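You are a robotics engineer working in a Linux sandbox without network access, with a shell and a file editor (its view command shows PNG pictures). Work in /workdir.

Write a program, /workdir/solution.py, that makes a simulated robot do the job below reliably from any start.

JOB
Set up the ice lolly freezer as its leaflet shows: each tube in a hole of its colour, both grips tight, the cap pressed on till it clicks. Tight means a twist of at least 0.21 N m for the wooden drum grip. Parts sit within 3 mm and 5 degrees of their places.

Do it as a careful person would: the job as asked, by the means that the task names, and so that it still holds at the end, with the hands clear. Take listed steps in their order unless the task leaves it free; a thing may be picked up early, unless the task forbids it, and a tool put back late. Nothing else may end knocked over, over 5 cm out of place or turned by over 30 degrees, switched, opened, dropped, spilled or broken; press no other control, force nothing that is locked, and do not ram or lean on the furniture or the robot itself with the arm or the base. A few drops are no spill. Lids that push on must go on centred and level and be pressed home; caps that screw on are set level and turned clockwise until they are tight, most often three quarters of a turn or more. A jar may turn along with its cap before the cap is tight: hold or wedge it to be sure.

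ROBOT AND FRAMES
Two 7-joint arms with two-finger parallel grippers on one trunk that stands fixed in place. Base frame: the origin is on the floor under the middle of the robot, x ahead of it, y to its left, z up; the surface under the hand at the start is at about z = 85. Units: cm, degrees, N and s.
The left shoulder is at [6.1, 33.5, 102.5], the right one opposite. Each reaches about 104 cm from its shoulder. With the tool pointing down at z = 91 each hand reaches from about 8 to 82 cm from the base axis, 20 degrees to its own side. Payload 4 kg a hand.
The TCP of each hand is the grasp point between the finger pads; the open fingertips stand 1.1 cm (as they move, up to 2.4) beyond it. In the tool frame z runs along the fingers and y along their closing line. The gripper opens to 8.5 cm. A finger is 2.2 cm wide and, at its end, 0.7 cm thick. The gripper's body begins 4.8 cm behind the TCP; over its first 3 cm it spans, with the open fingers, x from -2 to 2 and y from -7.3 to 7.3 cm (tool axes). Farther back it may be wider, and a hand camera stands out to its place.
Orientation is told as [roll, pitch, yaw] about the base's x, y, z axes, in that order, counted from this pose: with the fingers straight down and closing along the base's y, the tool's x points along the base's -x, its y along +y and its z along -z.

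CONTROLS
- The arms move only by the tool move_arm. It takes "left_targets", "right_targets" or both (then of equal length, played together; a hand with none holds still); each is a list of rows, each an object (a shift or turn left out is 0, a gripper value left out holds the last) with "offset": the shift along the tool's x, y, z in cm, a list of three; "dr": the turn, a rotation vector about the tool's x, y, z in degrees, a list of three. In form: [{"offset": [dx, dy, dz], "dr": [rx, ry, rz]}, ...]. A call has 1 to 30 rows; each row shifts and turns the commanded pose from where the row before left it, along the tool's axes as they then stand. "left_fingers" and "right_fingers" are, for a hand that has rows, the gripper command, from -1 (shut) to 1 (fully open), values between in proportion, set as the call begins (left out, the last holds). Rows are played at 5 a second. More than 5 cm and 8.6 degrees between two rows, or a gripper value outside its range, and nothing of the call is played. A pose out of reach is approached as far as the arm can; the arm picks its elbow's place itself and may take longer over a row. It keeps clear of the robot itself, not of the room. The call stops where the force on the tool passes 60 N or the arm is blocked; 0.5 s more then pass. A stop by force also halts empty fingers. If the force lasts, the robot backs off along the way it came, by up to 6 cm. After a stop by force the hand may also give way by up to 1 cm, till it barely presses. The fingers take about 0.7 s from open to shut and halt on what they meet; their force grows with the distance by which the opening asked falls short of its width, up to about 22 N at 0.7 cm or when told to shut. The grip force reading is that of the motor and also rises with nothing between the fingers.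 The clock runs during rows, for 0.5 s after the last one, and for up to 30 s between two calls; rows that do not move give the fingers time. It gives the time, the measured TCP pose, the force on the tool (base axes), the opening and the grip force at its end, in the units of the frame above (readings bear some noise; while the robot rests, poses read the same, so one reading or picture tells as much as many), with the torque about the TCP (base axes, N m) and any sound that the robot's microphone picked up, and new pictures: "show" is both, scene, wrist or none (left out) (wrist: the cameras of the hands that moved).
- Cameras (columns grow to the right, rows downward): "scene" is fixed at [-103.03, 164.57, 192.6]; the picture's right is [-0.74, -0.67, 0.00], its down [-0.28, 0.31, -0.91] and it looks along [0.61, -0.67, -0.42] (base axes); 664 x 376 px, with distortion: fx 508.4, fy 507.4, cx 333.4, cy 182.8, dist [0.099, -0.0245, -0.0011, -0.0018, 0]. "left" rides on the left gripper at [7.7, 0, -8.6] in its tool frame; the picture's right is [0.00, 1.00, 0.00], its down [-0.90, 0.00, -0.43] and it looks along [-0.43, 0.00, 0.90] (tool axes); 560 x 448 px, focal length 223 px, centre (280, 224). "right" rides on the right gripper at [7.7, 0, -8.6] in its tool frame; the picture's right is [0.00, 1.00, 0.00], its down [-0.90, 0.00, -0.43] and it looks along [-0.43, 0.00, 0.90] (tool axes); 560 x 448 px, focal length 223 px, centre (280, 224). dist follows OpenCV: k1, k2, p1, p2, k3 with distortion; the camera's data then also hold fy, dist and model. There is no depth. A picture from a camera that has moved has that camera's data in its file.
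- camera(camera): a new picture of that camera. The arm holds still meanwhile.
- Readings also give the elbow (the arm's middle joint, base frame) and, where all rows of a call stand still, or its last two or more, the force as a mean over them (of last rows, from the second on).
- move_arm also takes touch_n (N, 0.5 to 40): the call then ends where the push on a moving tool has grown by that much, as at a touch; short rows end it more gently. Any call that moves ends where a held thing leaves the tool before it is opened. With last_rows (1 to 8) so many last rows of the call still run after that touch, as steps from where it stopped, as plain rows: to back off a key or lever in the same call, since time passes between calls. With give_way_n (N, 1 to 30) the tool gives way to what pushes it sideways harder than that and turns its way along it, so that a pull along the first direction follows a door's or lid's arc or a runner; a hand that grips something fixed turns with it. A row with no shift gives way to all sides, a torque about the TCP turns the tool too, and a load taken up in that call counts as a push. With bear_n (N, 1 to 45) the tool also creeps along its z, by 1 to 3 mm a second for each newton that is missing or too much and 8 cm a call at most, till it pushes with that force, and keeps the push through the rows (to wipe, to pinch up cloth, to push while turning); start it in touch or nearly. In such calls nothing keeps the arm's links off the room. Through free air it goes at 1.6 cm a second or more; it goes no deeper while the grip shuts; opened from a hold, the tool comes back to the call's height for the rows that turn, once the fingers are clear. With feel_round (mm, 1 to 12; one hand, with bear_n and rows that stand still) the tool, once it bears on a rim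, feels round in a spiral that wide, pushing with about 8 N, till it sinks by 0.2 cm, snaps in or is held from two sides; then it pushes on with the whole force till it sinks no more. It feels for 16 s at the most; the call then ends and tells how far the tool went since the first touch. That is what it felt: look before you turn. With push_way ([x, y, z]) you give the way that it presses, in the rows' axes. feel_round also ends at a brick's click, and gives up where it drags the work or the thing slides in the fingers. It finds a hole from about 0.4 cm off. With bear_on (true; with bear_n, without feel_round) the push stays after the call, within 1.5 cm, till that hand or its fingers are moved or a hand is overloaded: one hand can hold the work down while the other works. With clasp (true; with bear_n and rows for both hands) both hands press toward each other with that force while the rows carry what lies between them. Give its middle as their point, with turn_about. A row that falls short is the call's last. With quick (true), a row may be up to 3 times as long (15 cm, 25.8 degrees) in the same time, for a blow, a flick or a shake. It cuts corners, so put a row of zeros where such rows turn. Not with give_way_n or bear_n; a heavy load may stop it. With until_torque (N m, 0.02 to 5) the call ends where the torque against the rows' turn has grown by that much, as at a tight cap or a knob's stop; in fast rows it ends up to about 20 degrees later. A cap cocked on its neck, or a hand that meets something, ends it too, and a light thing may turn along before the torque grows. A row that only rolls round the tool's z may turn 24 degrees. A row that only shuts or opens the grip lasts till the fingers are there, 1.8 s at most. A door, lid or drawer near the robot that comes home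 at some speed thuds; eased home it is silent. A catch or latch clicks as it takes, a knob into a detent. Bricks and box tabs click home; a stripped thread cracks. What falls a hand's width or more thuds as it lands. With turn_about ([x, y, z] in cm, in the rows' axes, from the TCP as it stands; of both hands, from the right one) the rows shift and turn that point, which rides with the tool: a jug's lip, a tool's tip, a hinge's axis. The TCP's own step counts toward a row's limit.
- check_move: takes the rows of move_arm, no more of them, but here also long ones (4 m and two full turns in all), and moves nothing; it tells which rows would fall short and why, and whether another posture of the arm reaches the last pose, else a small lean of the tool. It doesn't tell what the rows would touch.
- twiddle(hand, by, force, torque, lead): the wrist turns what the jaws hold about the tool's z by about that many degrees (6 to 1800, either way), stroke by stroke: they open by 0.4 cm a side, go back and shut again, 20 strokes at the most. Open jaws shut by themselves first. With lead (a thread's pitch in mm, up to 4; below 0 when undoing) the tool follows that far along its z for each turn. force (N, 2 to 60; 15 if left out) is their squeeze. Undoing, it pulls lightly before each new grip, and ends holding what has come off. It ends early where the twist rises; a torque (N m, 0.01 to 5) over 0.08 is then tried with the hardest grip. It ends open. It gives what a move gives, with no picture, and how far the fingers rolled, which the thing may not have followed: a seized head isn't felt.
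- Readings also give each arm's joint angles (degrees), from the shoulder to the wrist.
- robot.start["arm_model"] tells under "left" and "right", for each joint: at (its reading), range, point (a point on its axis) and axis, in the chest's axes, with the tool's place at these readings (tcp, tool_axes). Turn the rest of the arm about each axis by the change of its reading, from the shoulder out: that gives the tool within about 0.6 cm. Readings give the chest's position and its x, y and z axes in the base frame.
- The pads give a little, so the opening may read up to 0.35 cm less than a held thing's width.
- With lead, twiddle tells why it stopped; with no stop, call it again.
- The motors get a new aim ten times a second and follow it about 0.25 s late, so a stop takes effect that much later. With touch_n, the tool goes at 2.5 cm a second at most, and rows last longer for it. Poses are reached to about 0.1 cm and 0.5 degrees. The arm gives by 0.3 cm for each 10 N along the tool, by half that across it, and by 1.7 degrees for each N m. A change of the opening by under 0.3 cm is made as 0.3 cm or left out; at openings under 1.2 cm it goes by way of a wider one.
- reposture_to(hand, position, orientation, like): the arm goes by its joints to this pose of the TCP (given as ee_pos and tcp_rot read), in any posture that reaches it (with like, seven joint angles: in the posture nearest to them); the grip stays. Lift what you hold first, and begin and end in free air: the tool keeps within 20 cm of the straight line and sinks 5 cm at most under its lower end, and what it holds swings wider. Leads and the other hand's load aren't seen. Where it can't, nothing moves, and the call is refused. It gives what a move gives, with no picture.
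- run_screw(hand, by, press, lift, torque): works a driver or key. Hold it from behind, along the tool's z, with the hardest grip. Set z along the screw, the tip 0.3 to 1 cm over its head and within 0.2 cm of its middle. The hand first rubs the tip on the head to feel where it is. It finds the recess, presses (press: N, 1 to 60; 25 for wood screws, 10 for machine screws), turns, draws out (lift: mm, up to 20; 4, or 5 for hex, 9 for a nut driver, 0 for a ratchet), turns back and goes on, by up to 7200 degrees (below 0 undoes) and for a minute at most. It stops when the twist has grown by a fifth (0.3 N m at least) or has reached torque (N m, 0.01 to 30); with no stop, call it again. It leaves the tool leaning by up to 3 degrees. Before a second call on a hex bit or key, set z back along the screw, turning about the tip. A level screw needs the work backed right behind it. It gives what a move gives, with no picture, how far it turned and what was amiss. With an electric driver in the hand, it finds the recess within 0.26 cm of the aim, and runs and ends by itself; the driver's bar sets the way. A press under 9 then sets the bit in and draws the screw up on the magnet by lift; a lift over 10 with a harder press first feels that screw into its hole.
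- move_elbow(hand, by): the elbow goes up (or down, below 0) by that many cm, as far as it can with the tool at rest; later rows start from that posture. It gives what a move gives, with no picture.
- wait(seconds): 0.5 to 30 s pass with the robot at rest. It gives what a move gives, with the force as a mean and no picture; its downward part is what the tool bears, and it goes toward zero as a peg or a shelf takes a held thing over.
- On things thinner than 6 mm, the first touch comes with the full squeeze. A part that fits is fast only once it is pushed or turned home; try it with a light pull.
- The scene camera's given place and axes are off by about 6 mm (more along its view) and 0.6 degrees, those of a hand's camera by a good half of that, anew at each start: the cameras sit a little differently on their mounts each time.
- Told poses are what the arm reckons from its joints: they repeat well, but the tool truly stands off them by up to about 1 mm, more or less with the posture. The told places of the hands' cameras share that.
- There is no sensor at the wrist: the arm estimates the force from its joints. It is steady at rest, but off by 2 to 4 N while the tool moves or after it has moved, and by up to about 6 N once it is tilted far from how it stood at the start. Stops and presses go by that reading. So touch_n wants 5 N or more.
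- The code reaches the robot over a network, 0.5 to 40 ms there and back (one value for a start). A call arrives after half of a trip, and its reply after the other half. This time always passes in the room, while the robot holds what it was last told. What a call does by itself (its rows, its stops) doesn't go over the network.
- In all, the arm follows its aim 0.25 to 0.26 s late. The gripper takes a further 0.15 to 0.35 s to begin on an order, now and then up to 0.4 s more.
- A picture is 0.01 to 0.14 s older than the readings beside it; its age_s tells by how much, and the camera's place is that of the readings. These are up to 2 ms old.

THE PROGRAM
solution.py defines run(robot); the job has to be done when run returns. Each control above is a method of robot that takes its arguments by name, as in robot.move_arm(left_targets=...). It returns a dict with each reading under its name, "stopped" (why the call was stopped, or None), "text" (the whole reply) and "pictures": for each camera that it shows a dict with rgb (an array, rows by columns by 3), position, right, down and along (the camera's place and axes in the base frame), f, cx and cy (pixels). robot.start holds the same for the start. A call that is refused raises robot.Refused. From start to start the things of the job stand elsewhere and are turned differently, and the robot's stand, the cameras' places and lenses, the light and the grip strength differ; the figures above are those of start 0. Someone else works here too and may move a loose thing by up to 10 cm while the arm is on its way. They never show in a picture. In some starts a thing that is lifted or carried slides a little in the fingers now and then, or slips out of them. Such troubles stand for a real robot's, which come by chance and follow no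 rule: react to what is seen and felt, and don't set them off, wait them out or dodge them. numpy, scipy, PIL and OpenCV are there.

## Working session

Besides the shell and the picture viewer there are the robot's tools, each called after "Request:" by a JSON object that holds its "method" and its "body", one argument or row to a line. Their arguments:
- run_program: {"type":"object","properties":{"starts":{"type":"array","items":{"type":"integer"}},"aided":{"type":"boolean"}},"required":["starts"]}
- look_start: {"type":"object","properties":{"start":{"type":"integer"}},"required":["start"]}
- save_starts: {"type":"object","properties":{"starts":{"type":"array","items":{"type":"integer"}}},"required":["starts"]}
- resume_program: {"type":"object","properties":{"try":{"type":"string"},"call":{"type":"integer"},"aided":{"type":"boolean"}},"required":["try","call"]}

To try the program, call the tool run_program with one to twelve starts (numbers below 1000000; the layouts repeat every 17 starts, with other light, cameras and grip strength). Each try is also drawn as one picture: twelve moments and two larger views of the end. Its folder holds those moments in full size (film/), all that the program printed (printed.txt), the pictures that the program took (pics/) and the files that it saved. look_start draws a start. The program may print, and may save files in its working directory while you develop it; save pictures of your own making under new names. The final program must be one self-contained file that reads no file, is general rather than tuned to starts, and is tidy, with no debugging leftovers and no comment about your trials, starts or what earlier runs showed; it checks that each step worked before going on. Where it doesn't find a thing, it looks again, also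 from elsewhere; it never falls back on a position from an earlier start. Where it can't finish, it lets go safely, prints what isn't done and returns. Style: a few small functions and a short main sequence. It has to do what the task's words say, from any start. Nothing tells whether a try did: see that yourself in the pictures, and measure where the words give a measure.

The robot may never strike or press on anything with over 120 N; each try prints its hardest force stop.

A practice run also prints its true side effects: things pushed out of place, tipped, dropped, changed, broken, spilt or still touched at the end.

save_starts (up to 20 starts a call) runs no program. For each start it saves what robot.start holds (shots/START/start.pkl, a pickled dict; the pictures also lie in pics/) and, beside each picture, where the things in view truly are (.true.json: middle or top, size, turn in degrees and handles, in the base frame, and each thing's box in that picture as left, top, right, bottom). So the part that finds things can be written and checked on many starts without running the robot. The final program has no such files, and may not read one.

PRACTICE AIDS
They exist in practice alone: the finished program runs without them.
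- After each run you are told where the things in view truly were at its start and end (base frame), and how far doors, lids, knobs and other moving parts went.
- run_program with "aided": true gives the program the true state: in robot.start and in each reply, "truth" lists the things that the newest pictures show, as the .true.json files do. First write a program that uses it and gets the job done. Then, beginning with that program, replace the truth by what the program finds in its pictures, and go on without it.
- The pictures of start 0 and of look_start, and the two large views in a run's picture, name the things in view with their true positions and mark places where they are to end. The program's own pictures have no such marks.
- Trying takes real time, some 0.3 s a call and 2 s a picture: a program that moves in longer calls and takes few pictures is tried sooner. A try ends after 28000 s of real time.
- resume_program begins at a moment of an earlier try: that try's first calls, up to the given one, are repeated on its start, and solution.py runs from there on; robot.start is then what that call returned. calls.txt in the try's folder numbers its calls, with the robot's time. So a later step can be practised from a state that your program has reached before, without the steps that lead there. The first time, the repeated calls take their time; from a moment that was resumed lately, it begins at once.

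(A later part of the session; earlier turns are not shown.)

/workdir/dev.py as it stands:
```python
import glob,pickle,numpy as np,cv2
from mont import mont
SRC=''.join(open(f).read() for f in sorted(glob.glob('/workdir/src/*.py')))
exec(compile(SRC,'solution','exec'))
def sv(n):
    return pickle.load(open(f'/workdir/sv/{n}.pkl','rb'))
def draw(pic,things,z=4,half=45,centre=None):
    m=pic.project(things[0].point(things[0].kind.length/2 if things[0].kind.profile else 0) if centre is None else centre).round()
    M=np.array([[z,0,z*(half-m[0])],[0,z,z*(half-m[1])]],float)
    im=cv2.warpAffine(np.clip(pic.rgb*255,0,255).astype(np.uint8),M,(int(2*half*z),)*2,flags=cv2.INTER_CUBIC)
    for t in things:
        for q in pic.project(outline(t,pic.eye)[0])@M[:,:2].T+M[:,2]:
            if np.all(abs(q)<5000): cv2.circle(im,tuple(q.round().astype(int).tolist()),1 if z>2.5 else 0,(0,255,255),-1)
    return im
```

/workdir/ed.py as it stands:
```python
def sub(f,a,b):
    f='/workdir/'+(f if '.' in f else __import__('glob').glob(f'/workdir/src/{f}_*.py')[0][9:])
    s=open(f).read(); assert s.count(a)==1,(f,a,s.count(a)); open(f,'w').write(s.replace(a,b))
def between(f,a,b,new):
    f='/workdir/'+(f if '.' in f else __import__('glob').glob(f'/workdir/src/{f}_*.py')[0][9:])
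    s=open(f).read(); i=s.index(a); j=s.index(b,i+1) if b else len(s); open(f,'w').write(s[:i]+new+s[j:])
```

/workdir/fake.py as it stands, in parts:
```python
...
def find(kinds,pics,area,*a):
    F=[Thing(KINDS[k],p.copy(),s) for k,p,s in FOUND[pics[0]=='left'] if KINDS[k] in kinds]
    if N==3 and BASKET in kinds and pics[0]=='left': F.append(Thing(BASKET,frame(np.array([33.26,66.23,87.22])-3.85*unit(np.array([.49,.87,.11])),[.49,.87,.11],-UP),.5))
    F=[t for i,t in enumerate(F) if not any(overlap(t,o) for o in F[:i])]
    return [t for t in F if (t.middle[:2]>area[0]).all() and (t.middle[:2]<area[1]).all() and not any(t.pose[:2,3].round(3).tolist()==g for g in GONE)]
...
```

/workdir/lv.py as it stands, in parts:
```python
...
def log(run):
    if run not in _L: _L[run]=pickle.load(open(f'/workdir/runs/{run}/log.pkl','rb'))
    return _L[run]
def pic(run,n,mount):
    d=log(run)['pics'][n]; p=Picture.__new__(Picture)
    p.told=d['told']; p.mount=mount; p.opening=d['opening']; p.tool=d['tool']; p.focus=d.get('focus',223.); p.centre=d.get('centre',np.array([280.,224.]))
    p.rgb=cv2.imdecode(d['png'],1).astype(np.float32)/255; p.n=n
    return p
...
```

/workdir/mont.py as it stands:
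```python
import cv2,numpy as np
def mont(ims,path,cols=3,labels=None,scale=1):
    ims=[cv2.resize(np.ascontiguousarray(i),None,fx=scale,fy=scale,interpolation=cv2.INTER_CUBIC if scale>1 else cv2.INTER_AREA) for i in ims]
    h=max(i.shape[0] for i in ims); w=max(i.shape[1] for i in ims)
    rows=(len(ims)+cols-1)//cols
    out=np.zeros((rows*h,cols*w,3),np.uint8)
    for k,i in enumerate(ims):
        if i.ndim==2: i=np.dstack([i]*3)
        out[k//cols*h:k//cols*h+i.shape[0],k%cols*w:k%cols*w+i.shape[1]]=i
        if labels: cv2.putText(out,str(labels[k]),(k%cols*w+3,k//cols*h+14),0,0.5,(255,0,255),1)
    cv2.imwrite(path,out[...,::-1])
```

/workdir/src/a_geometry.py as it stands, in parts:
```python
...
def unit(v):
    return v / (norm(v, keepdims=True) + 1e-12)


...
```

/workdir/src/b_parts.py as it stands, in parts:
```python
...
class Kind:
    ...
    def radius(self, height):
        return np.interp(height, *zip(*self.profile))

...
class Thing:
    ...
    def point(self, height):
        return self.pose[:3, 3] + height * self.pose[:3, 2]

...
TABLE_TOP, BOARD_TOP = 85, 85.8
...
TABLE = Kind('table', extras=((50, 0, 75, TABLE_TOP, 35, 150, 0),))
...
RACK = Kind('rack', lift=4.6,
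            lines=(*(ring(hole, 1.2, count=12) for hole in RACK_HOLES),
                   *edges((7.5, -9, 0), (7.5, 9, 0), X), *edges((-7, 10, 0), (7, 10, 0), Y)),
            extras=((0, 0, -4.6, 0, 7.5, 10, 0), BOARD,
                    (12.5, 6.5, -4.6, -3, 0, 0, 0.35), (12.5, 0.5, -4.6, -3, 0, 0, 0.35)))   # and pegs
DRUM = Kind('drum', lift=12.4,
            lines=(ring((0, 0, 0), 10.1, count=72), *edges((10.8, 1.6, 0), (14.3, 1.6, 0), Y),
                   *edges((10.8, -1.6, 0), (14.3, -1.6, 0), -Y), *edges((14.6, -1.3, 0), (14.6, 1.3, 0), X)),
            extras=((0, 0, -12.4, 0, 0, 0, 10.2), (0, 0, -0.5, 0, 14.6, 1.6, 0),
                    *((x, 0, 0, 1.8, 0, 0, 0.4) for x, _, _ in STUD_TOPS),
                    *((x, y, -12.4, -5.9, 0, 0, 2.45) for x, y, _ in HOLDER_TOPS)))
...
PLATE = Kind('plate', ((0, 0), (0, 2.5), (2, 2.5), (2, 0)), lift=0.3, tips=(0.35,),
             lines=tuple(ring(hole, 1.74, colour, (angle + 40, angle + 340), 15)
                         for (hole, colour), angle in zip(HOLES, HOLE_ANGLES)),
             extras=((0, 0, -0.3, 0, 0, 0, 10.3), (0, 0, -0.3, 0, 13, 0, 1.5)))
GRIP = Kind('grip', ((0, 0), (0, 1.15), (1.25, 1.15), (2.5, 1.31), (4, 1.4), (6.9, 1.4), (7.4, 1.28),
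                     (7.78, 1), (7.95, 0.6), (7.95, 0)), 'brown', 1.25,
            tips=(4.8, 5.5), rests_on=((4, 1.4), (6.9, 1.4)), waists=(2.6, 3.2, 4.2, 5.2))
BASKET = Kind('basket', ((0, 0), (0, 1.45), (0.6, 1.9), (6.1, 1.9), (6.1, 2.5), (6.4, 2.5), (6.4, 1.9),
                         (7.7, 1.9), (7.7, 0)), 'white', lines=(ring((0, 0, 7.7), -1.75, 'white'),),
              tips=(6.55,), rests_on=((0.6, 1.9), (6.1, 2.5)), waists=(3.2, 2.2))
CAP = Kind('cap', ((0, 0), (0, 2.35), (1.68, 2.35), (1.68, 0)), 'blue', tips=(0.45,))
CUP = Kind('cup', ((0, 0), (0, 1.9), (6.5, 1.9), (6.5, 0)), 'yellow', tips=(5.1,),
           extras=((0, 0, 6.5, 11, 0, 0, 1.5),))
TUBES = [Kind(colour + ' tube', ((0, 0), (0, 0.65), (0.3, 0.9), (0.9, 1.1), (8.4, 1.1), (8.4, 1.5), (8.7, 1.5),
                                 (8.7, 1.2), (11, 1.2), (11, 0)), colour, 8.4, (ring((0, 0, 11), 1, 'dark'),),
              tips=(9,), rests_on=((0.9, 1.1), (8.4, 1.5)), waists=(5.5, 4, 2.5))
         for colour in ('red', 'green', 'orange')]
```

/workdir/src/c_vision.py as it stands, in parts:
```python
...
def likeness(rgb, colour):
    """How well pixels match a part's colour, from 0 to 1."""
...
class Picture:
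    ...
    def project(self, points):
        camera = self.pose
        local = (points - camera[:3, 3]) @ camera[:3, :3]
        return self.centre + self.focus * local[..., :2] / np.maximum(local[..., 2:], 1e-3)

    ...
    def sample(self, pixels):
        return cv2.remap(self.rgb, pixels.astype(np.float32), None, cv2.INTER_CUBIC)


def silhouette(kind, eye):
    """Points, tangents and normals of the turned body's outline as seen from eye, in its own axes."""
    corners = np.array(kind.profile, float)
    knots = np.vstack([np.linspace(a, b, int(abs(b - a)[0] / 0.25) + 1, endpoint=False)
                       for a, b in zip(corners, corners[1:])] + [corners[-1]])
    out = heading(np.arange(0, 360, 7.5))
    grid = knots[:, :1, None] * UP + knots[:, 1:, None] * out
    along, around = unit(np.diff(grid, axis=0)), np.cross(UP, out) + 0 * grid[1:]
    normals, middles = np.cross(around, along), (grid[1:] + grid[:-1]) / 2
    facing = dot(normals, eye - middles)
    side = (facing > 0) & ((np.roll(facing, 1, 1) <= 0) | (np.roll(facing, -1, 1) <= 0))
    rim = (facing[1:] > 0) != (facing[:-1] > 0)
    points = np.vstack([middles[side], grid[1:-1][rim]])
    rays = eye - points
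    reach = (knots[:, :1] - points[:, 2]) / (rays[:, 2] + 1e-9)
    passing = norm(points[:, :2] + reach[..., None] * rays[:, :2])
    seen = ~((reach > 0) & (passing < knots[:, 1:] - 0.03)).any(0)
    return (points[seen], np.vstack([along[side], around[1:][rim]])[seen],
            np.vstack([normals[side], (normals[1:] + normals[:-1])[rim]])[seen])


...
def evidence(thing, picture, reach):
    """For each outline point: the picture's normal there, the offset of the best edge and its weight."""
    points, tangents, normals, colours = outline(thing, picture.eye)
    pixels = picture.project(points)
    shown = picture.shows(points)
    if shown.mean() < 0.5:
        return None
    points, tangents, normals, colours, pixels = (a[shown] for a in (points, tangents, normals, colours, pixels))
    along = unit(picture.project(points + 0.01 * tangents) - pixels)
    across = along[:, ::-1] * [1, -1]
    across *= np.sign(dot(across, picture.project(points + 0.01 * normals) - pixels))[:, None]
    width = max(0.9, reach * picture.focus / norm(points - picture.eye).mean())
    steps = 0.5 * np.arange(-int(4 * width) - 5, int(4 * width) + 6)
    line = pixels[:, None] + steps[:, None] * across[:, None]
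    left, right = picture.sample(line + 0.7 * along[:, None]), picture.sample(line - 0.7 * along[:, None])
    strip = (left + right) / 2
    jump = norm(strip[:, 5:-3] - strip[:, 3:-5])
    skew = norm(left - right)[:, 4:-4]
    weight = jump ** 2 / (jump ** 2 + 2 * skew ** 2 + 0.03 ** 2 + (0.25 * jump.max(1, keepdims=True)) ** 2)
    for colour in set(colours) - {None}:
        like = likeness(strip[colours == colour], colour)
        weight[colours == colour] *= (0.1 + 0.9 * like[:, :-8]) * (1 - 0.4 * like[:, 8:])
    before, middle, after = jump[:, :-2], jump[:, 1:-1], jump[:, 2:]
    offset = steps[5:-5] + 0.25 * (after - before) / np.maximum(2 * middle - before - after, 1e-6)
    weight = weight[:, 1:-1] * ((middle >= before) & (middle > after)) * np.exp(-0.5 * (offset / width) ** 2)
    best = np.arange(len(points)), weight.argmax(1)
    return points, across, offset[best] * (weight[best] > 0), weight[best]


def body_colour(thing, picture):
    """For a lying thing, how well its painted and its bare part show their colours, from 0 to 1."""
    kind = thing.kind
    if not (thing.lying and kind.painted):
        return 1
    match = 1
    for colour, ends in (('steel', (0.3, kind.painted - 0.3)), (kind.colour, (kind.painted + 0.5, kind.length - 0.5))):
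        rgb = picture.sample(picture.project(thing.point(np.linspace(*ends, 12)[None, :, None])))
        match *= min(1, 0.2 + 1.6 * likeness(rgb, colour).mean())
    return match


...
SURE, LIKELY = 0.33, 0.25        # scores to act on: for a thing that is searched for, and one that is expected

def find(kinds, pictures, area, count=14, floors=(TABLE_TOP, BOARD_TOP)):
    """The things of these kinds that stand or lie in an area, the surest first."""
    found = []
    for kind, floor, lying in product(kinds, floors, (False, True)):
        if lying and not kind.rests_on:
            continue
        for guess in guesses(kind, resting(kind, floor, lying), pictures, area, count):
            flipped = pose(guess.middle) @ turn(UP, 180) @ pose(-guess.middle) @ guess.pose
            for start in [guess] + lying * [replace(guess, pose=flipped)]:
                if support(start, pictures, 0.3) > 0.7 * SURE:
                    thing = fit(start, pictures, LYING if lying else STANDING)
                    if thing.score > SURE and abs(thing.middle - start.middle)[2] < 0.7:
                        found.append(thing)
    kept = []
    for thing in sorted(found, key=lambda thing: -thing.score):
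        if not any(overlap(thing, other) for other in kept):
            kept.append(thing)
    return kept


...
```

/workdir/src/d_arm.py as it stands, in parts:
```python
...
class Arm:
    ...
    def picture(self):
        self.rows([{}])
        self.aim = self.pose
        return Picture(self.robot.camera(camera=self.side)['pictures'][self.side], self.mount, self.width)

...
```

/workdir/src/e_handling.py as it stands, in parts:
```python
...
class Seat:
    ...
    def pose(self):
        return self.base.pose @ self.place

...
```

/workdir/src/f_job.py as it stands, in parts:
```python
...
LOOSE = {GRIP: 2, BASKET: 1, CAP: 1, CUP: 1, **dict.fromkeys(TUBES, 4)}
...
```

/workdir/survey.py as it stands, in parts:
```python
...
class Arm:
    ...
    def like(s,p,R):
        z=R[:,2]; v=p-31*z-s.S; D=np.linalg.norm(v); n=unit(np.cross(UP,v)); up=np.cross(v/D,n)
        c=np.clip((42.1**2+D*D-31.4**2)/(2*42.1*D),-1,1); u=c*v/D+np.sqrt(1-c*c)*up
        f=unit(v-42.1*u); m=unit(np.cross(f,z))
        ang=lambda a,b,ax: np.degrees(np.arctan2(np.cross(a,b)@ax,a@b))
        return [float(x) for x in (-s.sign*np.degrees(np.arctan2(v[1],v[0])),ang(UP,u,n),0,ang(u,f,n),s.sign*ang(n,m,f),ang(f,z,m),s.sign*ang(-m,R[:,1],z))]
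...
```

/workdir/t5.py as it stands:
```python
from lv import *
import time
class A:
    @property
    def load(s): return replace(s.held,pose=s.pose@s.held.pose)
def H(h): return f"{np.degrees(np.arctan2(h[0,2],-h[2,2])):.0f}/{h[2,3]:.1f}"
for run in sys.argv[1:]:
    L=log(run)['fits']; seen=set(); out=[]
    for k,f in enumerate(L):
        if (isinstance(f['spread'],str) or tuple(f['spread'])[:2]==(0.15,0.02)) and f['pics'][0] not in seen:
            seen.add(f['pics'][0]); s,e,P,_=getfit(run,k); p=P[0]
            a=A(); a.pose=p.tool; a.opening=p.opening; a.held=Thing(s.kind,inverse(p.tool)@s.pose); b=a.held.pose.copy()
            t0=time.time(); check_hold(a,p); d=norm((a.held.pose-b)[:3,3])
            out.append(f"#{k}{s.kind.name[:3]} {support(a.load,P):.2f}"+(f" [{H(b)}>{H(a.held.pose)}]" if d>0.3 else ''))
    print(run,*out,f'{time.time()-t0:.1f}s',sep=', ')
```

```bash
cd /workdir; export OMP_NUM_THREADS=1; cp -r src bak/src018; cat > t6.py <<'E'
"""scores of true things and phantoms in the logged second-look surveys"""
from lv import *
import glob
K={k.name:k for k in [*LOOSE, DRUM, PLATE, RACK, TABLE]}
import dev
for run in sys.argv[1:]:
    st=pickle.load(open(f'runs/{run}/steps.pkl','rb'))
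    t0,t1=st[1]['time'],st[2]['time']; pics=log(run)['pics']; res=[]
    for i,(side,half) in enumerate((('left',(24,78)),('right',(-55,24)))):
        ns=[n for n,p in enumerate(pics) if t0<p['time']<=t1 and p['side']==side][-6:]
        P=[pic(run,n,st[2]['arms'][i][0]) for n in ns]
        res+=find(LOOSE,P,[(10,half[0]),(68,half[1])],least=0.22)
    out=[]
    for kinds,name in (([GRIP],'grip'),([BASKET],'bas'),([CAP],'cap'),([CUP],'cup'),(TUBES,'tube')):
        good,bad=[],[]
        for k in kinds:
            s=sorted([t.score for t in res if t.kind is k])[::-1]; good+=(s+[0]*4)[:LOOSE[k]]; bad+=s[LOOSE[k]:]
        out.append(f"{name} {min(good):.2f}/{max(bad,default=0):.2f}")
    print(run[-2:],*out,'weak',sum(t.score<0.33 for t in res),flush=True)
E
python - <<'E'
from ed import *
sub('c','def find(kinds, pictures, area, count=14, floors=(TABLE_TOP, BOARD_TOP)):','def find(kinds, pictures, area, count=14, floors=(TABLE_TOP, BOARD_TOP), least=SURE):')
sub('c','> 0.7 * SURE:','> 0.7 * least:')
sub('c','if thing.score > SURE and abs','if thing.score > least and abs')
E
cat > t6.sh <<'E'
export OMP_NUM_THREADS=1; (python t6.py 018_start43 018_start35 018_start36 018_start38 > o1 & python t6.py 018_start41 018_start44 017_start37 017_start39 > o2; wait); cat o1 o2
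E
time bash t6.sh
python - <<'E'
from ed import *
sub('c','''        weight[colours == colour] *= (0.1 + 0.9 * like[:, :-8]) * (1 - 0.4 * like[:, 8:])''','''        within = np.maximum(like, np.pad(like, ((0, 0), (3, 0)), 'edge')[:, :-3])
        weight[colours == colour] *= (0.1 + 0.9 * within[:, :-8]) * (1 - 0.4 * like[:, 8:])''')
between('c','    match = 1\n','    return match','''    match, axis = 1, thing.pose[:3, 2]
    out = unit(np.cross(axis, np.cross(picture.eye - thing.middle, axis)))
    for colour, ends in (('steel', (0.3, kind.painted - 0.3)), (kind.colour, (kind.painted + 0.5, kind.length - 0.5))):
        heights = np.linspace(*ends, 12)[None, :, None]
        rgb = picture.sample(picture.project(thing.point(heights) + kind.radius(heights) * out))
        match *= min(1, 0.2 + 1.6 * likeness(rgb, colour).mean())
''')
E
echo; bash t6.sh
```

```text
43 grip 0.30/0.30 bas 0.46/0.26 cap 0.83/0.00 cup 0.39/0.00 tube 0.49/0.29 weak 8
35 grip 0.48/0.35 bas 0.42/0.28 cap 0.79/0.00 cup 0.47/0.00 tube 0.42/0.31 weak 7
36 grip 0.48/0.32 bas 0.53/0.27 cap 0.77/0.00 cup 0.39/0.00 tube 0.46/0.29 weak 9
38 grip 0.50/0.31 bas 0.50/0.30 cap 0.82/0.00 cup 0.44/0.00 tube 0.45/0.00 weak 8
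41 grip 0.43/0.24 bas 0.49/0.31 cap 0.77/0.00 cup 0.41/0.00 tube 0.41/0.23 weak 5
44 grip 0.47/0.29 bas 0.47/0.32 cap 0.77/0.00 cup 0.38/0.00 tube 0.43/0.26 weak 12
37 grip 0.48/0.23 bas 0.45/0.29 cap 0.64/0.00 cup 0.35/0.00 tube 0.43/0.00 weak 5
39 grip 0.44/0.33 bas 0.34/0.30 cap 0.71/0.00 cup 0.46/0.00 tube 0.45/0.25 weak 10

43 grip 0.35/0.26 bas 0.48/0.26 cap 0.84/0.00 cup 0.41/0.00 tube 0.49/0.29 weak 8
35 grip 0.57/0.00 bas 0.42/0.28 cap 0.80/0.00 cup 0.51/0.00 tube 0.44/0.32 weak 8
36 grip 0.51/0.32 bas 0.54/0.28 cap 0.79/0.00 cup 0.42/0.00 tube 0.47/0.29 weak 9
38 grip 0.55/0.32 bas 0.51/0.31 cap 0.82/0.00 cup 0.46/0.00 tube 0.45/0.00 weak 9
41 grip 0.48/0.27 bas 0.49/0.32 cap 0.78/0.00 cup 0.43/0.00 tube 0.43/0.24 weak 5
44 grip 0.54/0.29 bas 0.49/0.33 cap 0.77/0.00 cup 0.39/0.00 tube 0.44/0.26 weak 11
37 grip 0.51/0.25 bas 0.45/0.29 cap 0.65/0.00 cup 0.36/0.00 tube 0.42/0.00 weak 7
39 grip 0.50/0.31 bas 0.36/0.30 cap 0.70/0.00 cup 0.47/0.00 tube 0.46/0.26 weak 11
real	3m0.424s
user	5m54.009s
sys	0m1.794s
```

```bash
cd /workdir; export OMP_NUM_THREADS=1; python - <<'E'
from ed import *
sub('c','''    reach = (knots[:, :1] - points[:, 2]) / (rays[:, 2] + 1e-9)
''','''    knots = np.vstack([knots] + [np.linspace((low, r), (high, r), 8) for _, _, low, high, _, _, r in kind.extras])
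    reach = (knots[:, :1] - points[:, 2]) / (rays[:, 2] + 1e-9)
''')
sub('c','''    seen = ~((reach > 0) & (passing < knots[:, 1:] - 0.03)).any(0)
''','''    alike = (knots[:, :1] >= kind.painted) == (points[:, 2] >= kind.painted)      # no edge shows against these
    seen = ~(((reach > 0) | alike) & (passing < knots[:, 1:] - 0.03)).any(0)
''')
E
bash t6.sh; python t5.py 016_start0 016_start4 016_start9 018_start35 | cut -c1-600
```

```text
43 grip 0.35/0.24 bas 0.50/0.26 cap 0.84/0.00 cup 0.50/0.00 tube 0.50/0.31 weak 9
35 grip 0.57/0.00 bas 0.47/0.30 cap 0.80/0.00 cup 0.56/0.00 tube 0.46/0.35 weak 9
36 grip 0.51/0.32 bas 0.59/0.31 cap 0.79/0.00 cup 0.47/0.00 tube 0.48/0.30 weak 11
38 grip 0.55/0.32 bas 0.54/0.35 cap 0.82/0.00 cup 0.56/0.00 tube 0.46/0.26 weak 12
41 grip 0.48/0.25 bas 0.56/0.34 cap 0.78/0.00 cup 0.48/0.00 tube 0.45/0.29 weak 8
44 grip 0.54/0.29 bas 0.51/0.38 cap 0.77/0.00 cup 0.49/0.00 tube 0.46/0.29 weak 12
37 grip 0.51/0.24 bas 0.51/0.31 cap 0.65/0.00 cup 0.44/0.00 tube 0.44/0.30 weak 8
39 grip 0.50/0.27 bas 0.41/0.37 cap 0.70/0.00 cup 0.56/0.00 tube 0.48/0.32 weak 11solution:279: RuntimeWarning: Mean of empty slice.
numpy/_core/_methods.py:144: RuntimeWarning: invalid value encountered in scalar divide
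  ret = ret.dtype.type(ret / rcount)
solution:285: RuntimeWarning: Mean of empty slice.
Traceback (most recent call last):
  File "/workdir/t5.py", line 13, in <module>
    t0=time.time(); check_hold(a,p); d=norm((a.held.pose-b)[:3,3])
                    ~~~~~~~~~~^^^^^
  File "solution", line 837, in check_hold
  File "solution", line 831, in best_of
  File "solution", line 831, in <lambda>
  File "solution", line 322, in support
  File "solution", line 288, in evidence
  File "solution", line 234, in sample
cv2.error: OpenCV(4.12.0) /io/opencv/modules/imgproc/src/imgwarp.cpp:1703: error: (-215:Assertion failed) !_map1.empty() in function 'remap'
```

```bash
cd /workdir; wc -l src/*.py; cat src/a_geometry.py src/b_parts.py
```

```text
   73 src/a_geometry.py
  107 src/b_parts.py
  268 src/c_vision.py
  219 src/d_arm.py
  253 src/e_handling.py
  321 src/f_job.py
 1241 total
"""Set up the ice lolly freezer in the order of its leaflet.

Plate onto the studs, both grips screwed tight, salt basket, cap, red, green and orange tubes,
stick cup. Every part is found by fitting its outline to pictures from the hand cameras.
Lengths are in cm; a pose is a 4 x 4 matrix in the base frame.
"""
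from contextlib import contextmanager, suppress
from dataclasses import dataclass, replace
from functools import partial
from itertools import product

import cv2
import numpy as np
from scipy.spatial.transform import Rotation

X, Y, UP = np.eye(3)
DOWN = np.diag([-1.0, 1.0, -1.0])     # the tool's axes at roll = pitch = yaw = 0


class Trouble(Exception):
    """A step did not go as it should."""


# ------------------------------------------------------------------ geometry

def unit(v):
    return v / (norm(v, keepdims=True) + 1e-12)


def dot(a, b):
    return (a * b).sum(-1)


def pose(place=(0, 0, 0), axes=np.eye(3)):
    place = np.asarray(place, float)
    result = np.zeros(np.broadcast_shapes(place.shape[:-1], axes.shape[:-2]) + (4, 4))
    result[..., :3, :3], result[..., :3, 3], result[..., 3, 3] = axes, place, 1
    return result


def frame(place, z, x):
    """The pose with this z axis and with its x axis as near to x as can be."""
    z = unit(np.asarray(z, float))
    y = unit(np.cross(z, x))
    return pose(place, np.stack(np.broadcast_arrays(np.cross(y, z), y, z), -1))


def turn(axis, degrees):
    return pose(axes=Rotation.from_rotvec(np.multiply.outer(degrees, axis), degrees=True).as_matrix())


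def heading(degrees):
    a = np.radians(degrees)
    return np.stack([np.cos(a), np.sin(a), 0 * a], -1)


def apply(poses, points):
    return points @ np.swapaxes(poses[..., :3, :3], -1, -2) + poses[..., None, :3, 3]


def nudge(step):
    """The pose of a small shift and rotation vector."""
    return pose(step[:3], Rotation.from_rotvec(step[3:]).as_matrix())


def strides(path):
    """The shifts and rotation vectors from each pose of a path to the next, in that pose's axes."""
    steps = inverse(path[:-1]) @ path[1:]
    return steps[:, :3, 3], Rotation.from_matrix(steps[:, :3, :3]).as_rotvec(degrees=True)


inverse, norm = np.linalg.inv, partial(np.linalg.norm, axis=-1)


# ------------------------------------------------------------------ the parts

@dataclass(frozen=True, eq=False)
class Kind:
    """A part's shape, with z along its axis."""
    name: str
    profile: tuple = ()       # (height, radius) corners of its turned body, from the foot up
    colour: str = None
    painted: float = 0        # the body is bare steel up to this height
    lines: tuple = ()         # edges seen from above: (points, outward normals, colour within)
    extras: tuple = ()        # further blocks that it fills, see blocks
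    lift: float = 0           # the height of its origin as it stands
    tips: tuple = ()          # heights that the fingertips may reach down to, taking it by its head
    rests_on: tuple = ()      # the two corners that it lies on, if it can lie
    waists: tuple = ()        # heights at which it may be taken as it lies

    @property
    def length(self):
        return max((s for s, _ in self.profile), default=0)

    @property
    def girth(self):
        return max((r for _, r in self.profile), default=1)

    def radius(self, height):
        return np.interp(height, *zip(*self.profile))

    @property
    def blocks(self):
        """Upright boxes with round corners: x, y, bottom, top, half length, half width, added radius."""
        pairs = zip(self.profile, self.profile[1:])
        return [(0, 0, s0, s1, 0, 0, max(r0, r1)) for (s0, r0), (s1, r1) in pairs if s1 > s0] + [*self.extras]


@dataclass(eq=False)
class Thing:
    kind: Kind
    pose: np.ndarray
    score: float = 0          # how well the pictures bore it out
    sunk: float = -np.inf     # it is hidden up to this height

    def point(self, height):
        return self.pose[:3, 3] + height * self.pose[:3, 2]

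    @property
    def middle(self):
        return self.point(self.kind.length / 2)

    @property
    def lying(self):
        return abs(self.pose[2, 2]) < 0.5


def ring(centre, radius, colour=None, arc=(0, 360), count=36):
    """A level circle; with a radius below 0 the colour lies outside it."""
    normals = heading(np.linspace(*arc, count, endpoint=False))
    return np.asarray(centre) + radius * normals, normals, colour


def edges(start, end, normal):
    """A straight edge and its twin across the middle."""
    return [(side * np.linspace(start, end, 12), side * np.tile(normal, (12, 1)), None) for side in (1, -1)]


TABLE_TOP, BOARD_TOP = 85, 85.8
HOLE_ANGLES = 15 + 30 * np.arange(12)
HOLES = list(zip(7.3 * heading(HOLE_ANGLES), ['red', 'green', 'orange', 'orange', 'green', 'red'] * 2))
RACK_HOLES = [np.array([x, y, 0]) for x in (-5, 0, 5) for y in (-7.5, -2.5, 2.5, 7.5)]
STUD_TOPS = [np.array([x, 0, 1.4]) for x in (13, -13)]             # in the plate's axes
HOLDER_TOPS = [12.5 * heading(a) - 6.2 * UP for a in (-45, 135)]   # likewise; it is at one of them

TABLE = Kind('table', extras=((50, 0, 75, TABLE_TOP, 35, 150, 0),))
SHOULDER = Kind('shoulder', extras=((0, 0, -30, 35, 0, 0, 5.5),))
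BOARD = (6, 28, -5.4, -4.6, 17, 40, 0)       # a block in the rack's axes
RACK = Kind('rack', lift=4.6,
            lines=(*(ring(hole, 1.2, count=12) for hole in RACK_HOLES),
                   *edges((7.5, -9, 0), (7.5, 9, 0), X), *edges((-7, 10, 0), (7, 10, 0), Y)),
            extras=((0, 0, -4.6, 0, 7.5, 10, 0), BOARD,
                    (12.5, 6.5, -4.6, -3, 0, 0, 0.35), (12.5, 0.5, -4.6, -3, 0, 0, 0.35)))   # and pegs
DRUM = Kind('drum', lift=12.4,
            lines=(ring((0, 0, 0), 10.1, count=72), *edges((10.8, 1.6, 0), (14.3, 1.6, 0), Y),
                   *edges((10.8, -1.6, 0), (14.3, -1.6, 0), -Y), *edges((14.6, -1.3, 0), (14.6, 1.3, 0), X)),
            extras=((0, 0, -12.4, 0, 0, 0, 10.2), (0, 0, -0.5, 0, 14.6, 1.6, 0),
                    *((x, 0, 0, 1.8, 0, 0, 0.4) for x, _, _ in STUD_TOPS),
                    *((x, y, -12.4, -5.9, 0, 0, 2.45) for x, y, _ in HOLDER_TOPS)))
STUD = Kind('stud', lines=(ring((0, 0, 0), 0.32, 'white', count=24),))
NECK = Kind('neck', lines=(ring((0, 0, 0), -1.75, 'white'),))
HOLDER = Kind('holder', lines=(ring((0, 0, 0), 2.45, 'white'), ring((0, 0, 0), -2.05, 'white')))
PLATE = Kind('plate', ((0, 0), (0, 2.5), (2, 2.5), (2, 0)), lift=0.3, tips=(0.35,),
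             lines=tuple(ring(hole, 1.74, colour, (angle + 40, angle + 340), 15)
                         for (hole, colour), angle in zip(HOLES, HOLE_ANGLES)),
             extras=((0, 0, -0.3, 0, 0, 0, 10.3), (0, 0, -0.3, 0, 13, 0, 1.5)))
GRIP = Kind('grip', ((0, 0), (0, 1.15), (1.25, 1.15), (2.5, 1.31), (4, 1.4), (6.9, 1.4), (7.4, 1.28),
                     (7.78, 1), (7.95, 0.6), (7.95, 0)), 'brown', 1.25,
            tips=(4.8, 5.5), rests_on=((4, 1.4), (6.9, 1.4)), waists=(2.6, 3.2, 4.2, 5.2))
BASKET = Kind('basket', ((0, 0), (0, 1.45), (0.6, 1.9), (6.1, 1.9), (6.1, 2.5), (6.4, 2.5), (6.4, 1.9),
                         (7.7, 1.9), (7.7, 0)), 'white', lines=(ring((0, 0, 7.7), -1.75, 'white'),),
              tips=(6.55,), rests_on=((0.6, 1.9), (6.1, 2.5)), waists=(3.2, 2.2))
CAP = Kind('cap', ((0, 0), (0, 2.35), (1.68, 2.35), (1.68, 0)), 'blue', tips=(0.45,))
CUP = Kind('cup', ((0, 0), (0, 1.9), (6.5, 1.9), (6.5, 0)), 'yellow', tips=(5.1,),
           extras=((0, 0, 6.5, 11, 0, 0, 1.5),))
TUBES = [Kind(colour + ' tube', ((0, 0), (0, 0.65), (0.3, 0.9), (0.9, 1.1), (8.4, 1.1), (8.4, 1.5), (8.7, 1.5),
                                 (8.7, 1.2), (11, 1.2), (11, 0)), colour, 8.4, (ring((0, 0, 11), 1, 'dark'),),
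              tips=(9,), rests_on=((0.9, 1.1), (8.4, 1.5)), waists=(5.5, 4, 2.5))
         for colour in ('red', 'green', 'orange')]
```

```bash
cd /workdir; cat src/c_vision.py
```

```text
# ------------------------------------------------------------------ seeing

HUES = {'red': (3, 11), 'orange': (24, 6), 'green': (120, 45), 'brown': (21, 5),
        'yellow': (46, 8), 'blue': (208, 25)}       # degrees: middle and spread


def likeness(rgb, colour):
    """How well pixels match a part's colour, from 0 to 1."""
    hue, saturation, value = np.moveaxis(cv2.cvtColor(rgb.clip(0, 1), cv2.COLOR_RGB2HSV), -1, 0)
    if colour == 'dark':
        return np.clip((0.55 - value) / 0.25, 0, 1)
    if colour in ('white', 'steel'):
        return np.clip((0.42 - saturation) / 0.15, 0, 1) * np.clip(value / 0.15 - 1, colour == 'steel', 1)
    middle, spread = HUES[colour]
    off = (hue - middle + 180) % 360 - 180
    return np.exp(-0.5 * (off / spread) ** 2) * np.clip(saturation / 0.1 - 1, 0, 1) * np.clip(value / 0.06 - 1, 0, 1)


class Picture:
    """A white-balanced picture of a hand camera, with the camera's pose."""

    def __init__(self, raw, mount, opening=8.5):
        self.told = pose(raw['position'], np.stack([raw['right'], raw['down'], raw['along']], -1))
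        self.focus, self.centre = raw['f'], np.array([raw['cx'], raw['cy']])
        self.mount = mount            # the camera's correction, shared by all its pictures
        self.opening = opening
        rgb = raw['rgb'].astype(np.float32) / 255
        top = rgb.max(-1)
        grey = rgb[(top > 0.27) & (top < 0.96) & (rgb.min(-1) > 0.75 * top)]
        self.rgb = rgb / np.median(grey / grey.mean(1, keepdims=True), 0) if len(grey) > 500 else rgb

    @property
    def pose(self):
        return self.told @ self.mount

    @property
    def eye(self):
        return self.pose[:3, 3]

    def project(self, points):
        camera = self.pose
        local = (points - camera[:3, 3]) @ camera[:3, :3]
        return self.centre + self.focus * local[..., :2] / np.maximum(local[..., 2:], 1e-3)

    def shows(self, points):
        """Whether points lie in the picture and not behind the fingers."""
        u, v = np.moveaxis((self.project(points) - self.centre) / self.focus, -1, 0)
        depth = (points - self.eye) @ self.pose[:3, 2]
        between = (v < 0.7) & (abs(u) * np.minimum(depth, 13.7) < self.opening / 2 + 0.35)
        return (abs(u) < 1.23) & (v > -0.98) & ((v < 0.1) | between)

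    def sample(self, pixels):
        return cv2.remap(self.rgb, pixels.astype(np.float32), None, cv2.INTER_CUBIC)


def silhouette(kind, eye):
    """Points, tangents and normals of the turned body's outline as seen from eye, in its own axes."""
    corners = np.array(kind.profile, float)
    knots = np.vstack([np.linspace(a, b, int(abs(b - a)[0] / 0.25) + 1, endpoint=False)
                       for a, b in zip(corners, corners[1:])] + [corners[-1]])
    out = heading(np.arange(0, 360, 7.5))
    grid = knots[:, :1, None] * UP + knots[:, 1:, None] * out
    along, around = unit(np.diff(grid, axis=0)), np.cross(UP, out) + 0 * grid[1:]
    normals, middles = np.cross(around, along), (grid[1:] + grid[:-1]) / 2
    facing = dot(normals, eye - middles)
    side = (facing > 0) & ((np.roll(facing, 1, 1) <= 0) | (np.roll(facing, -1, 1) <= 0))
    rim = (facing[1:] > 0) != (facing[:-1] > 0)
    points = np.vstack([middles[side], grid[1:-1][rim]])
    rays = eye - points
    knots = np.vstack([knots] + [np.linspace((low, r), (high, r), 8) for _, _, low, high, _, _, r in kind.extras])
    reach = (knots[:, :1] - points[:, 2]) / (rays[:, 2] + 1e-9)
    passing = norm(points[:, :2] + reach[..., None] * rays[:, :2])
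    alike = (knots[:, :1] >= kind.painted) == (points[:, 2] >= kind.painted)      # no edge shows against these
    seen = ~(((reach > 0) | alike) & (passing < knots[:, 1:] - 0.03)).any(0)
    return (points[seen], np.vstack([along[side], around[1:][rim]])[seen],
            np.vstack([normals[side], (normals[1:] + normals[:-1])[rim]])[seen])


def outline(thing, eye):
    """Points, tangents, outward normals and colours of the edges that should show from eye."""
    kind, eye = thing.kind, apply(inverse(thing.pose), eye[None])[0]
    parts = [(points, np.cross(UP, normals), normals, np.full(len(points), colour))
             for points, normals, colour in kind.lines if not kind.colour or unit(eye - points[0])[2] > 0.4]
    if kind.colour:
        points, tangents, normals = silhouette(kind, eye)
        parts.append((points, tangents, normals, np.where(points[:, 2] >= kind.painted, kind.colour, None)))
    points, tangents, normals, colours = map(np.concatenate, zip(*parts))
    points, tangents, normals, colours = (a[points[:, 2] >= thing.sunk] for a in (points, tangents, normals, colours))
    axes = thing.pose[:3, :3].T
    return apply(thing.pose, points), tangents @ axes, normals @ axes, colours


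def evidence(thing, picture, reach):
    """For each outline point: the picture's normal there, the offset of the best edge and its weight."""
    points, tangents, normals, colours = outline(thing, picture.eye)
    pixels = picture.project(points)
    shown = picture.shows(points)
    if shown.mean() < 0.5:
        return None
    points, tangents, normals, colours, pixels = (a[shown] for a in (points, tangents, normals, colours, pixels))
    along = unit(picture.project(points + 0.01 * tangents) - pixels)
    across = along[:, ::-1] * [1, -1]
    across *= np.sign(dot(across, picture.project(points + 0.01 * normals) - pixels))[:, None]
    width = max(0.9, reach * picture.focus / norm(points - picture.eye).mean())
    steps = 0.5 * np.arange(-int(4 * width) - 5, int(4 * width) + 6)
    line = pixels[:, None] + steps[:, None] * across[:, None]
    left, right = picture.sample(line + 0.7 * along[:, None]), picture.sample(line - 0.7 * along[:, None])
    strip = (left + right) / 2
    jump = norm(strip[:, 5:-3] - strip[:, 3:-5])
    skew = norm(left - right)[:, 4:-4]
    weight = jump ** 2 / (jump ** 2 + 2 * skew ** 2 + 0.03 ** 2 + (0.25 * jump.max(1, keepdims=True)) ** 2)
    for colour in set(colours) - {None}:
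        like = likeness(strip[colours == colour], colour)
        within = np.maximum(like, np.pad(like, ((0, 0), (3, 0)), 'edge')[:, :-3])
        weight[colours == colour] *= (0.1 + 0.9 * within[:, :-8]) * (1 - 0.4 * like[:, 8:])
    before, middle, after = jump[:, :-2], jump[:, 1:-1], jump[:, 2:]
    offset = steps[5:-5] + 0.25 * (after - before) / np.maximum(2 * middle - before - after, 1e-6)
    weight = weight[:, 1:-1] * ((middle >= before) & (middle > after)) * np.exp(-0.5 * (offset / width) ** 2)
    best = np.arange(len(points)), weight.argmax(1)
    return points, across, offset[best] * (weight[best] > 0), weight[best]


def body_colour(thing, picture):
    """For a lying thing, how well its painted and its bare part show their colours, from 0 to 1."""
    kind = thing.kind
    if not (thing.lying and kind.painted):
        return 1
    match, axis = 1, thing.pose[:3, 2]
    out = unit(np.cross(axis, np.cross(picture.eye - thing.middle, axis)))
    for colour, ends in (('steel', (0.3, kind.painted - 0.3)), (kind.colour, (kind.painted + 0.5, kind.length - 0.5))):
        heights = np.linspace(*ends, 12)[None, :, None]
        rgb = picture.sample(picture.project(thing.point(heights) + kind.radius(heights) * out))
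        match *= min(1, 0.2 + 1.6 * likeness(rgb, colour).mean())
    return match


def support(thing, pictures, reach=0):
    """How well the better half of the pictures bear out the thing's outline, from 0 to 1."""
    scores = []
    for picture in pictures:
        if found := evidence(thing, picture, reach):
            _, across, _, weight = found
            sides = np.clip(across @ heading(np.arange(0, 360, 60))[:, :2].T, 0, 1) ** 4 + 1e-3
            scores.append(np.exp(np.log(weight @ sides / sides.sum(0) + 0.02).mean()) * body_colour(thing, picture))
    scores.sort(reverse=True)
    count = max(min(len(pictures), 2), (len(scores) + 1) // 2)
    return sum(scores[:count]) / count


def fit(thing, pictures, spread, axes=np.eye(3), reaches=(0.4, 0.3, 0.2, 0.1, 0, 0)):
    """Move the thing onto its edges in the pictures.

    spread tells how far it may be off: three shifts and three turns (rad) about the given axes,
    and, where the camera's mount is to be found too, six more for that.
    """
    spread = np.r_[spread, np.zeros(12 - len(spread))]
    thing, total = replace(thing), np.zeros(12)
    for reach in reaches:
        pivot = pose(thing.middle, axes)
        normal, pull = np.eye(12), -total
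        for picture in pictures:
            if not (found := evidence(thing, picture, reach)):
                continue
            points, across, offset, weight = found
            moves = []
            for about, sign in ((pivot, 1), (picture.pose, -1)):
                moves += [sign * axis + 0 * points for axis in about[:3, :3].T]
                moves += [sign * np.cross(axis, points - about[:3, 3]) for axis in about[:3, :3].T]
            slope = dot(picture.project(points + 1e-3 * np.array(moves)) - picture.project(points), across).T
            slope *= 1e3 * spread
            normal += slope.T * weight @ slope
            pull += slope.T * weight @ offset
        step = np.linalg.solve(normal, pull)
        total += step
        thing.pose = pivot @ nudge((step * spread)[:6]) @ inverse(pivot) @ thing.pose
        pictures[0].mount[:] = pictures[0].mount @ nudge((step * spread)[6:])
    thing.score = support(thing, pictures)
    return thing


def doubled(vectors):
    """Plane vectors with their angle doubled, so that opposite ones agree."""
    x, y = vectors[..., 0], vectors[..., 1]
    return np.stack([x * x - y * y, 2 * x * y], -1)


def level_maps(pictures, grid, colours):
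    """What the pictures show on a level grid of points: the edges' direction, and each colour."""
    total, count = 0, 0
    for picture in pictures:
        rgb, shown = picture.sample(picture.project(grid)), picture.shows(grid)[..., None]
        slopes = np.stack(np.gradient(rgb, axis=(0, 1)), -1)
        edges = doubled(slopes).sum(2) / ((slopes ** 2).sum((2, 3))[..., None] + 0.035 ** 2)
        total += shown * np.dstack([edges] + [likeness(rgb, colour) for colour in colours])
        count += shown
    return (total / np.maximum(count, 1.5)).astype(np.float32)


def resting(kind, floor, lying):
    """The pose of a kind that stands or lies at the origin, on a floor of that height."""
    if not lying:
        return pose((0, 0, floor + kind.lift))
    (s0, r0), (s1, r1) = kind.rests_on
    rest = turn(Y, 90 - np.degrees(np.arctan2(r1 - r0, s1 - s0)))
    return pose((-kind.length / 2, 0, floor + r0 - s0 * rest[2, 2])) @ rest


def guesses(kind, rest, pictures, area, count, cell=0.18):
    """The shifts and turns of a resting pose, within an area (two corners), that look most like the kind."""
    model = Thing(kind, rest)
    points, _, normals, colours = outline(model, rest[:3, 3] + 1e3 * UP + 1e-3)
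    level = model.middle[2] if model.lying else points[:, 2].max()
    near = abs(points[:, 2] - level) < 1.6
    points, normals, colours = points[near, :2], unit(normals[near, :2]), colours[near]
    names, size = sorted(set(colours) - {None}), norm(points).max()
    half = int(size / cell) + 5
    x, y = (np.arange(low - half * cell, high + half * cell, cell) for low, high in zip(*area))
    maps = level_maps(pictures, np.stack(np.meshgrid(x, y, level, indexing='ij'), -1)[:, :, 0], names)

    def match(channels, places, values):
        stamp = np.zeros((2 * half + 1, 2 * half + 1, values.shape[1]), np.float32)
        np.add.at(stamp, tuple(np.round(places / cell + half).astype(int).T), values)
        return cv2.matchTemplate(channels, cv2.GaussianBlur(stamp, (0, 0), 0.7), cv2.TM_CCORR)

    yaws, responses = np.arange(0, 360, 45 / size) if size > 3 else [0], []
    for yaw in yaws:
        p, n = (a @ turn(UP, yaw)[:2, :2].T for a in (points, normals))
        responses.append(match(maps[..., :2], p, doubled(n) / len(p)))
        if names:
            paint = (colours[:, None] == names) / (colours != None).sum()
            contrast = match(maps[..., 2:], np.vstack([p - 0.4 * n, p + 0.5 * n]), np.vstack([paint, -paint]))
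            responses[-1] *= 0.2 + contrast.clip(0, 0.5)
    best, which = np.max(responses, 0), np.argmax(responses, 0)
    peaks = sorted(np.argwhere(best == cv2.dilate(best, np.ones((11, 11)))), key=lambda at: -best[tuple(at)])
    return [Thing(kind, pose((x[i + half], y[j + half], 0)) @ turn(UP, yaws[which[i, j]]) @ rest, best[i, j])
            for i, j in peaks[:count]]


STANDING, LYING = (1, 1, 0.5, 0, 0, 0.1), (1, 1, 0.5, 0.03, 0.03, 0.2)       # spreads for fit
SURE, LIKELY = 0.33, 0.25        # scores to act on: for a thing that is searched for, and one that is expected


def find(kinds, pictures, area, count=14, floors=(TABLE_TOP, BOARD_TOP), least=SURE):
    """The things of these kinds that stand or lie in an area, the surest first."""
    found = []
    for kind, floor, lying in product(kinds, floors, (False, True)):
        if lying and not kind.rests_on:
            continue
        for guess in guesses(kind, resting(kind, floor, lying), pictures, area, count):
            flipped = pose(guess.middle) @ turn(UP, 180) @ pose(-guess.middle) @ guess.pose
            for start in [guess] + lying * [replace(guess, pose=flipped)]:
                if support(start, pictures, 0.3) > 0.7 * least:
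                    thing = fit(start, pictures, LYING if lying else STANDING)
                    if thing.score > least and abs(thing.middle - start.middle)[2] < 0.7:
                        found.append(thing)
    kept = []
    for thing in sorted(found, key=lambda thing: -thing.score):
        if not any(overlap(thing, other) for other in kept):
            kept.append(thing)
    return kept


def overlap(one, other):
    """Whether the axes of two things run so near each other that only one of them can be real."""
    a, b = (thing.point(np.linspace(0, thing.kind.length, 12)[:, None]) for thing in (one, other))
    return norm(a[:, None] - b).min() < 0.6 * (one.kind.girth + other.kind.girth)
```

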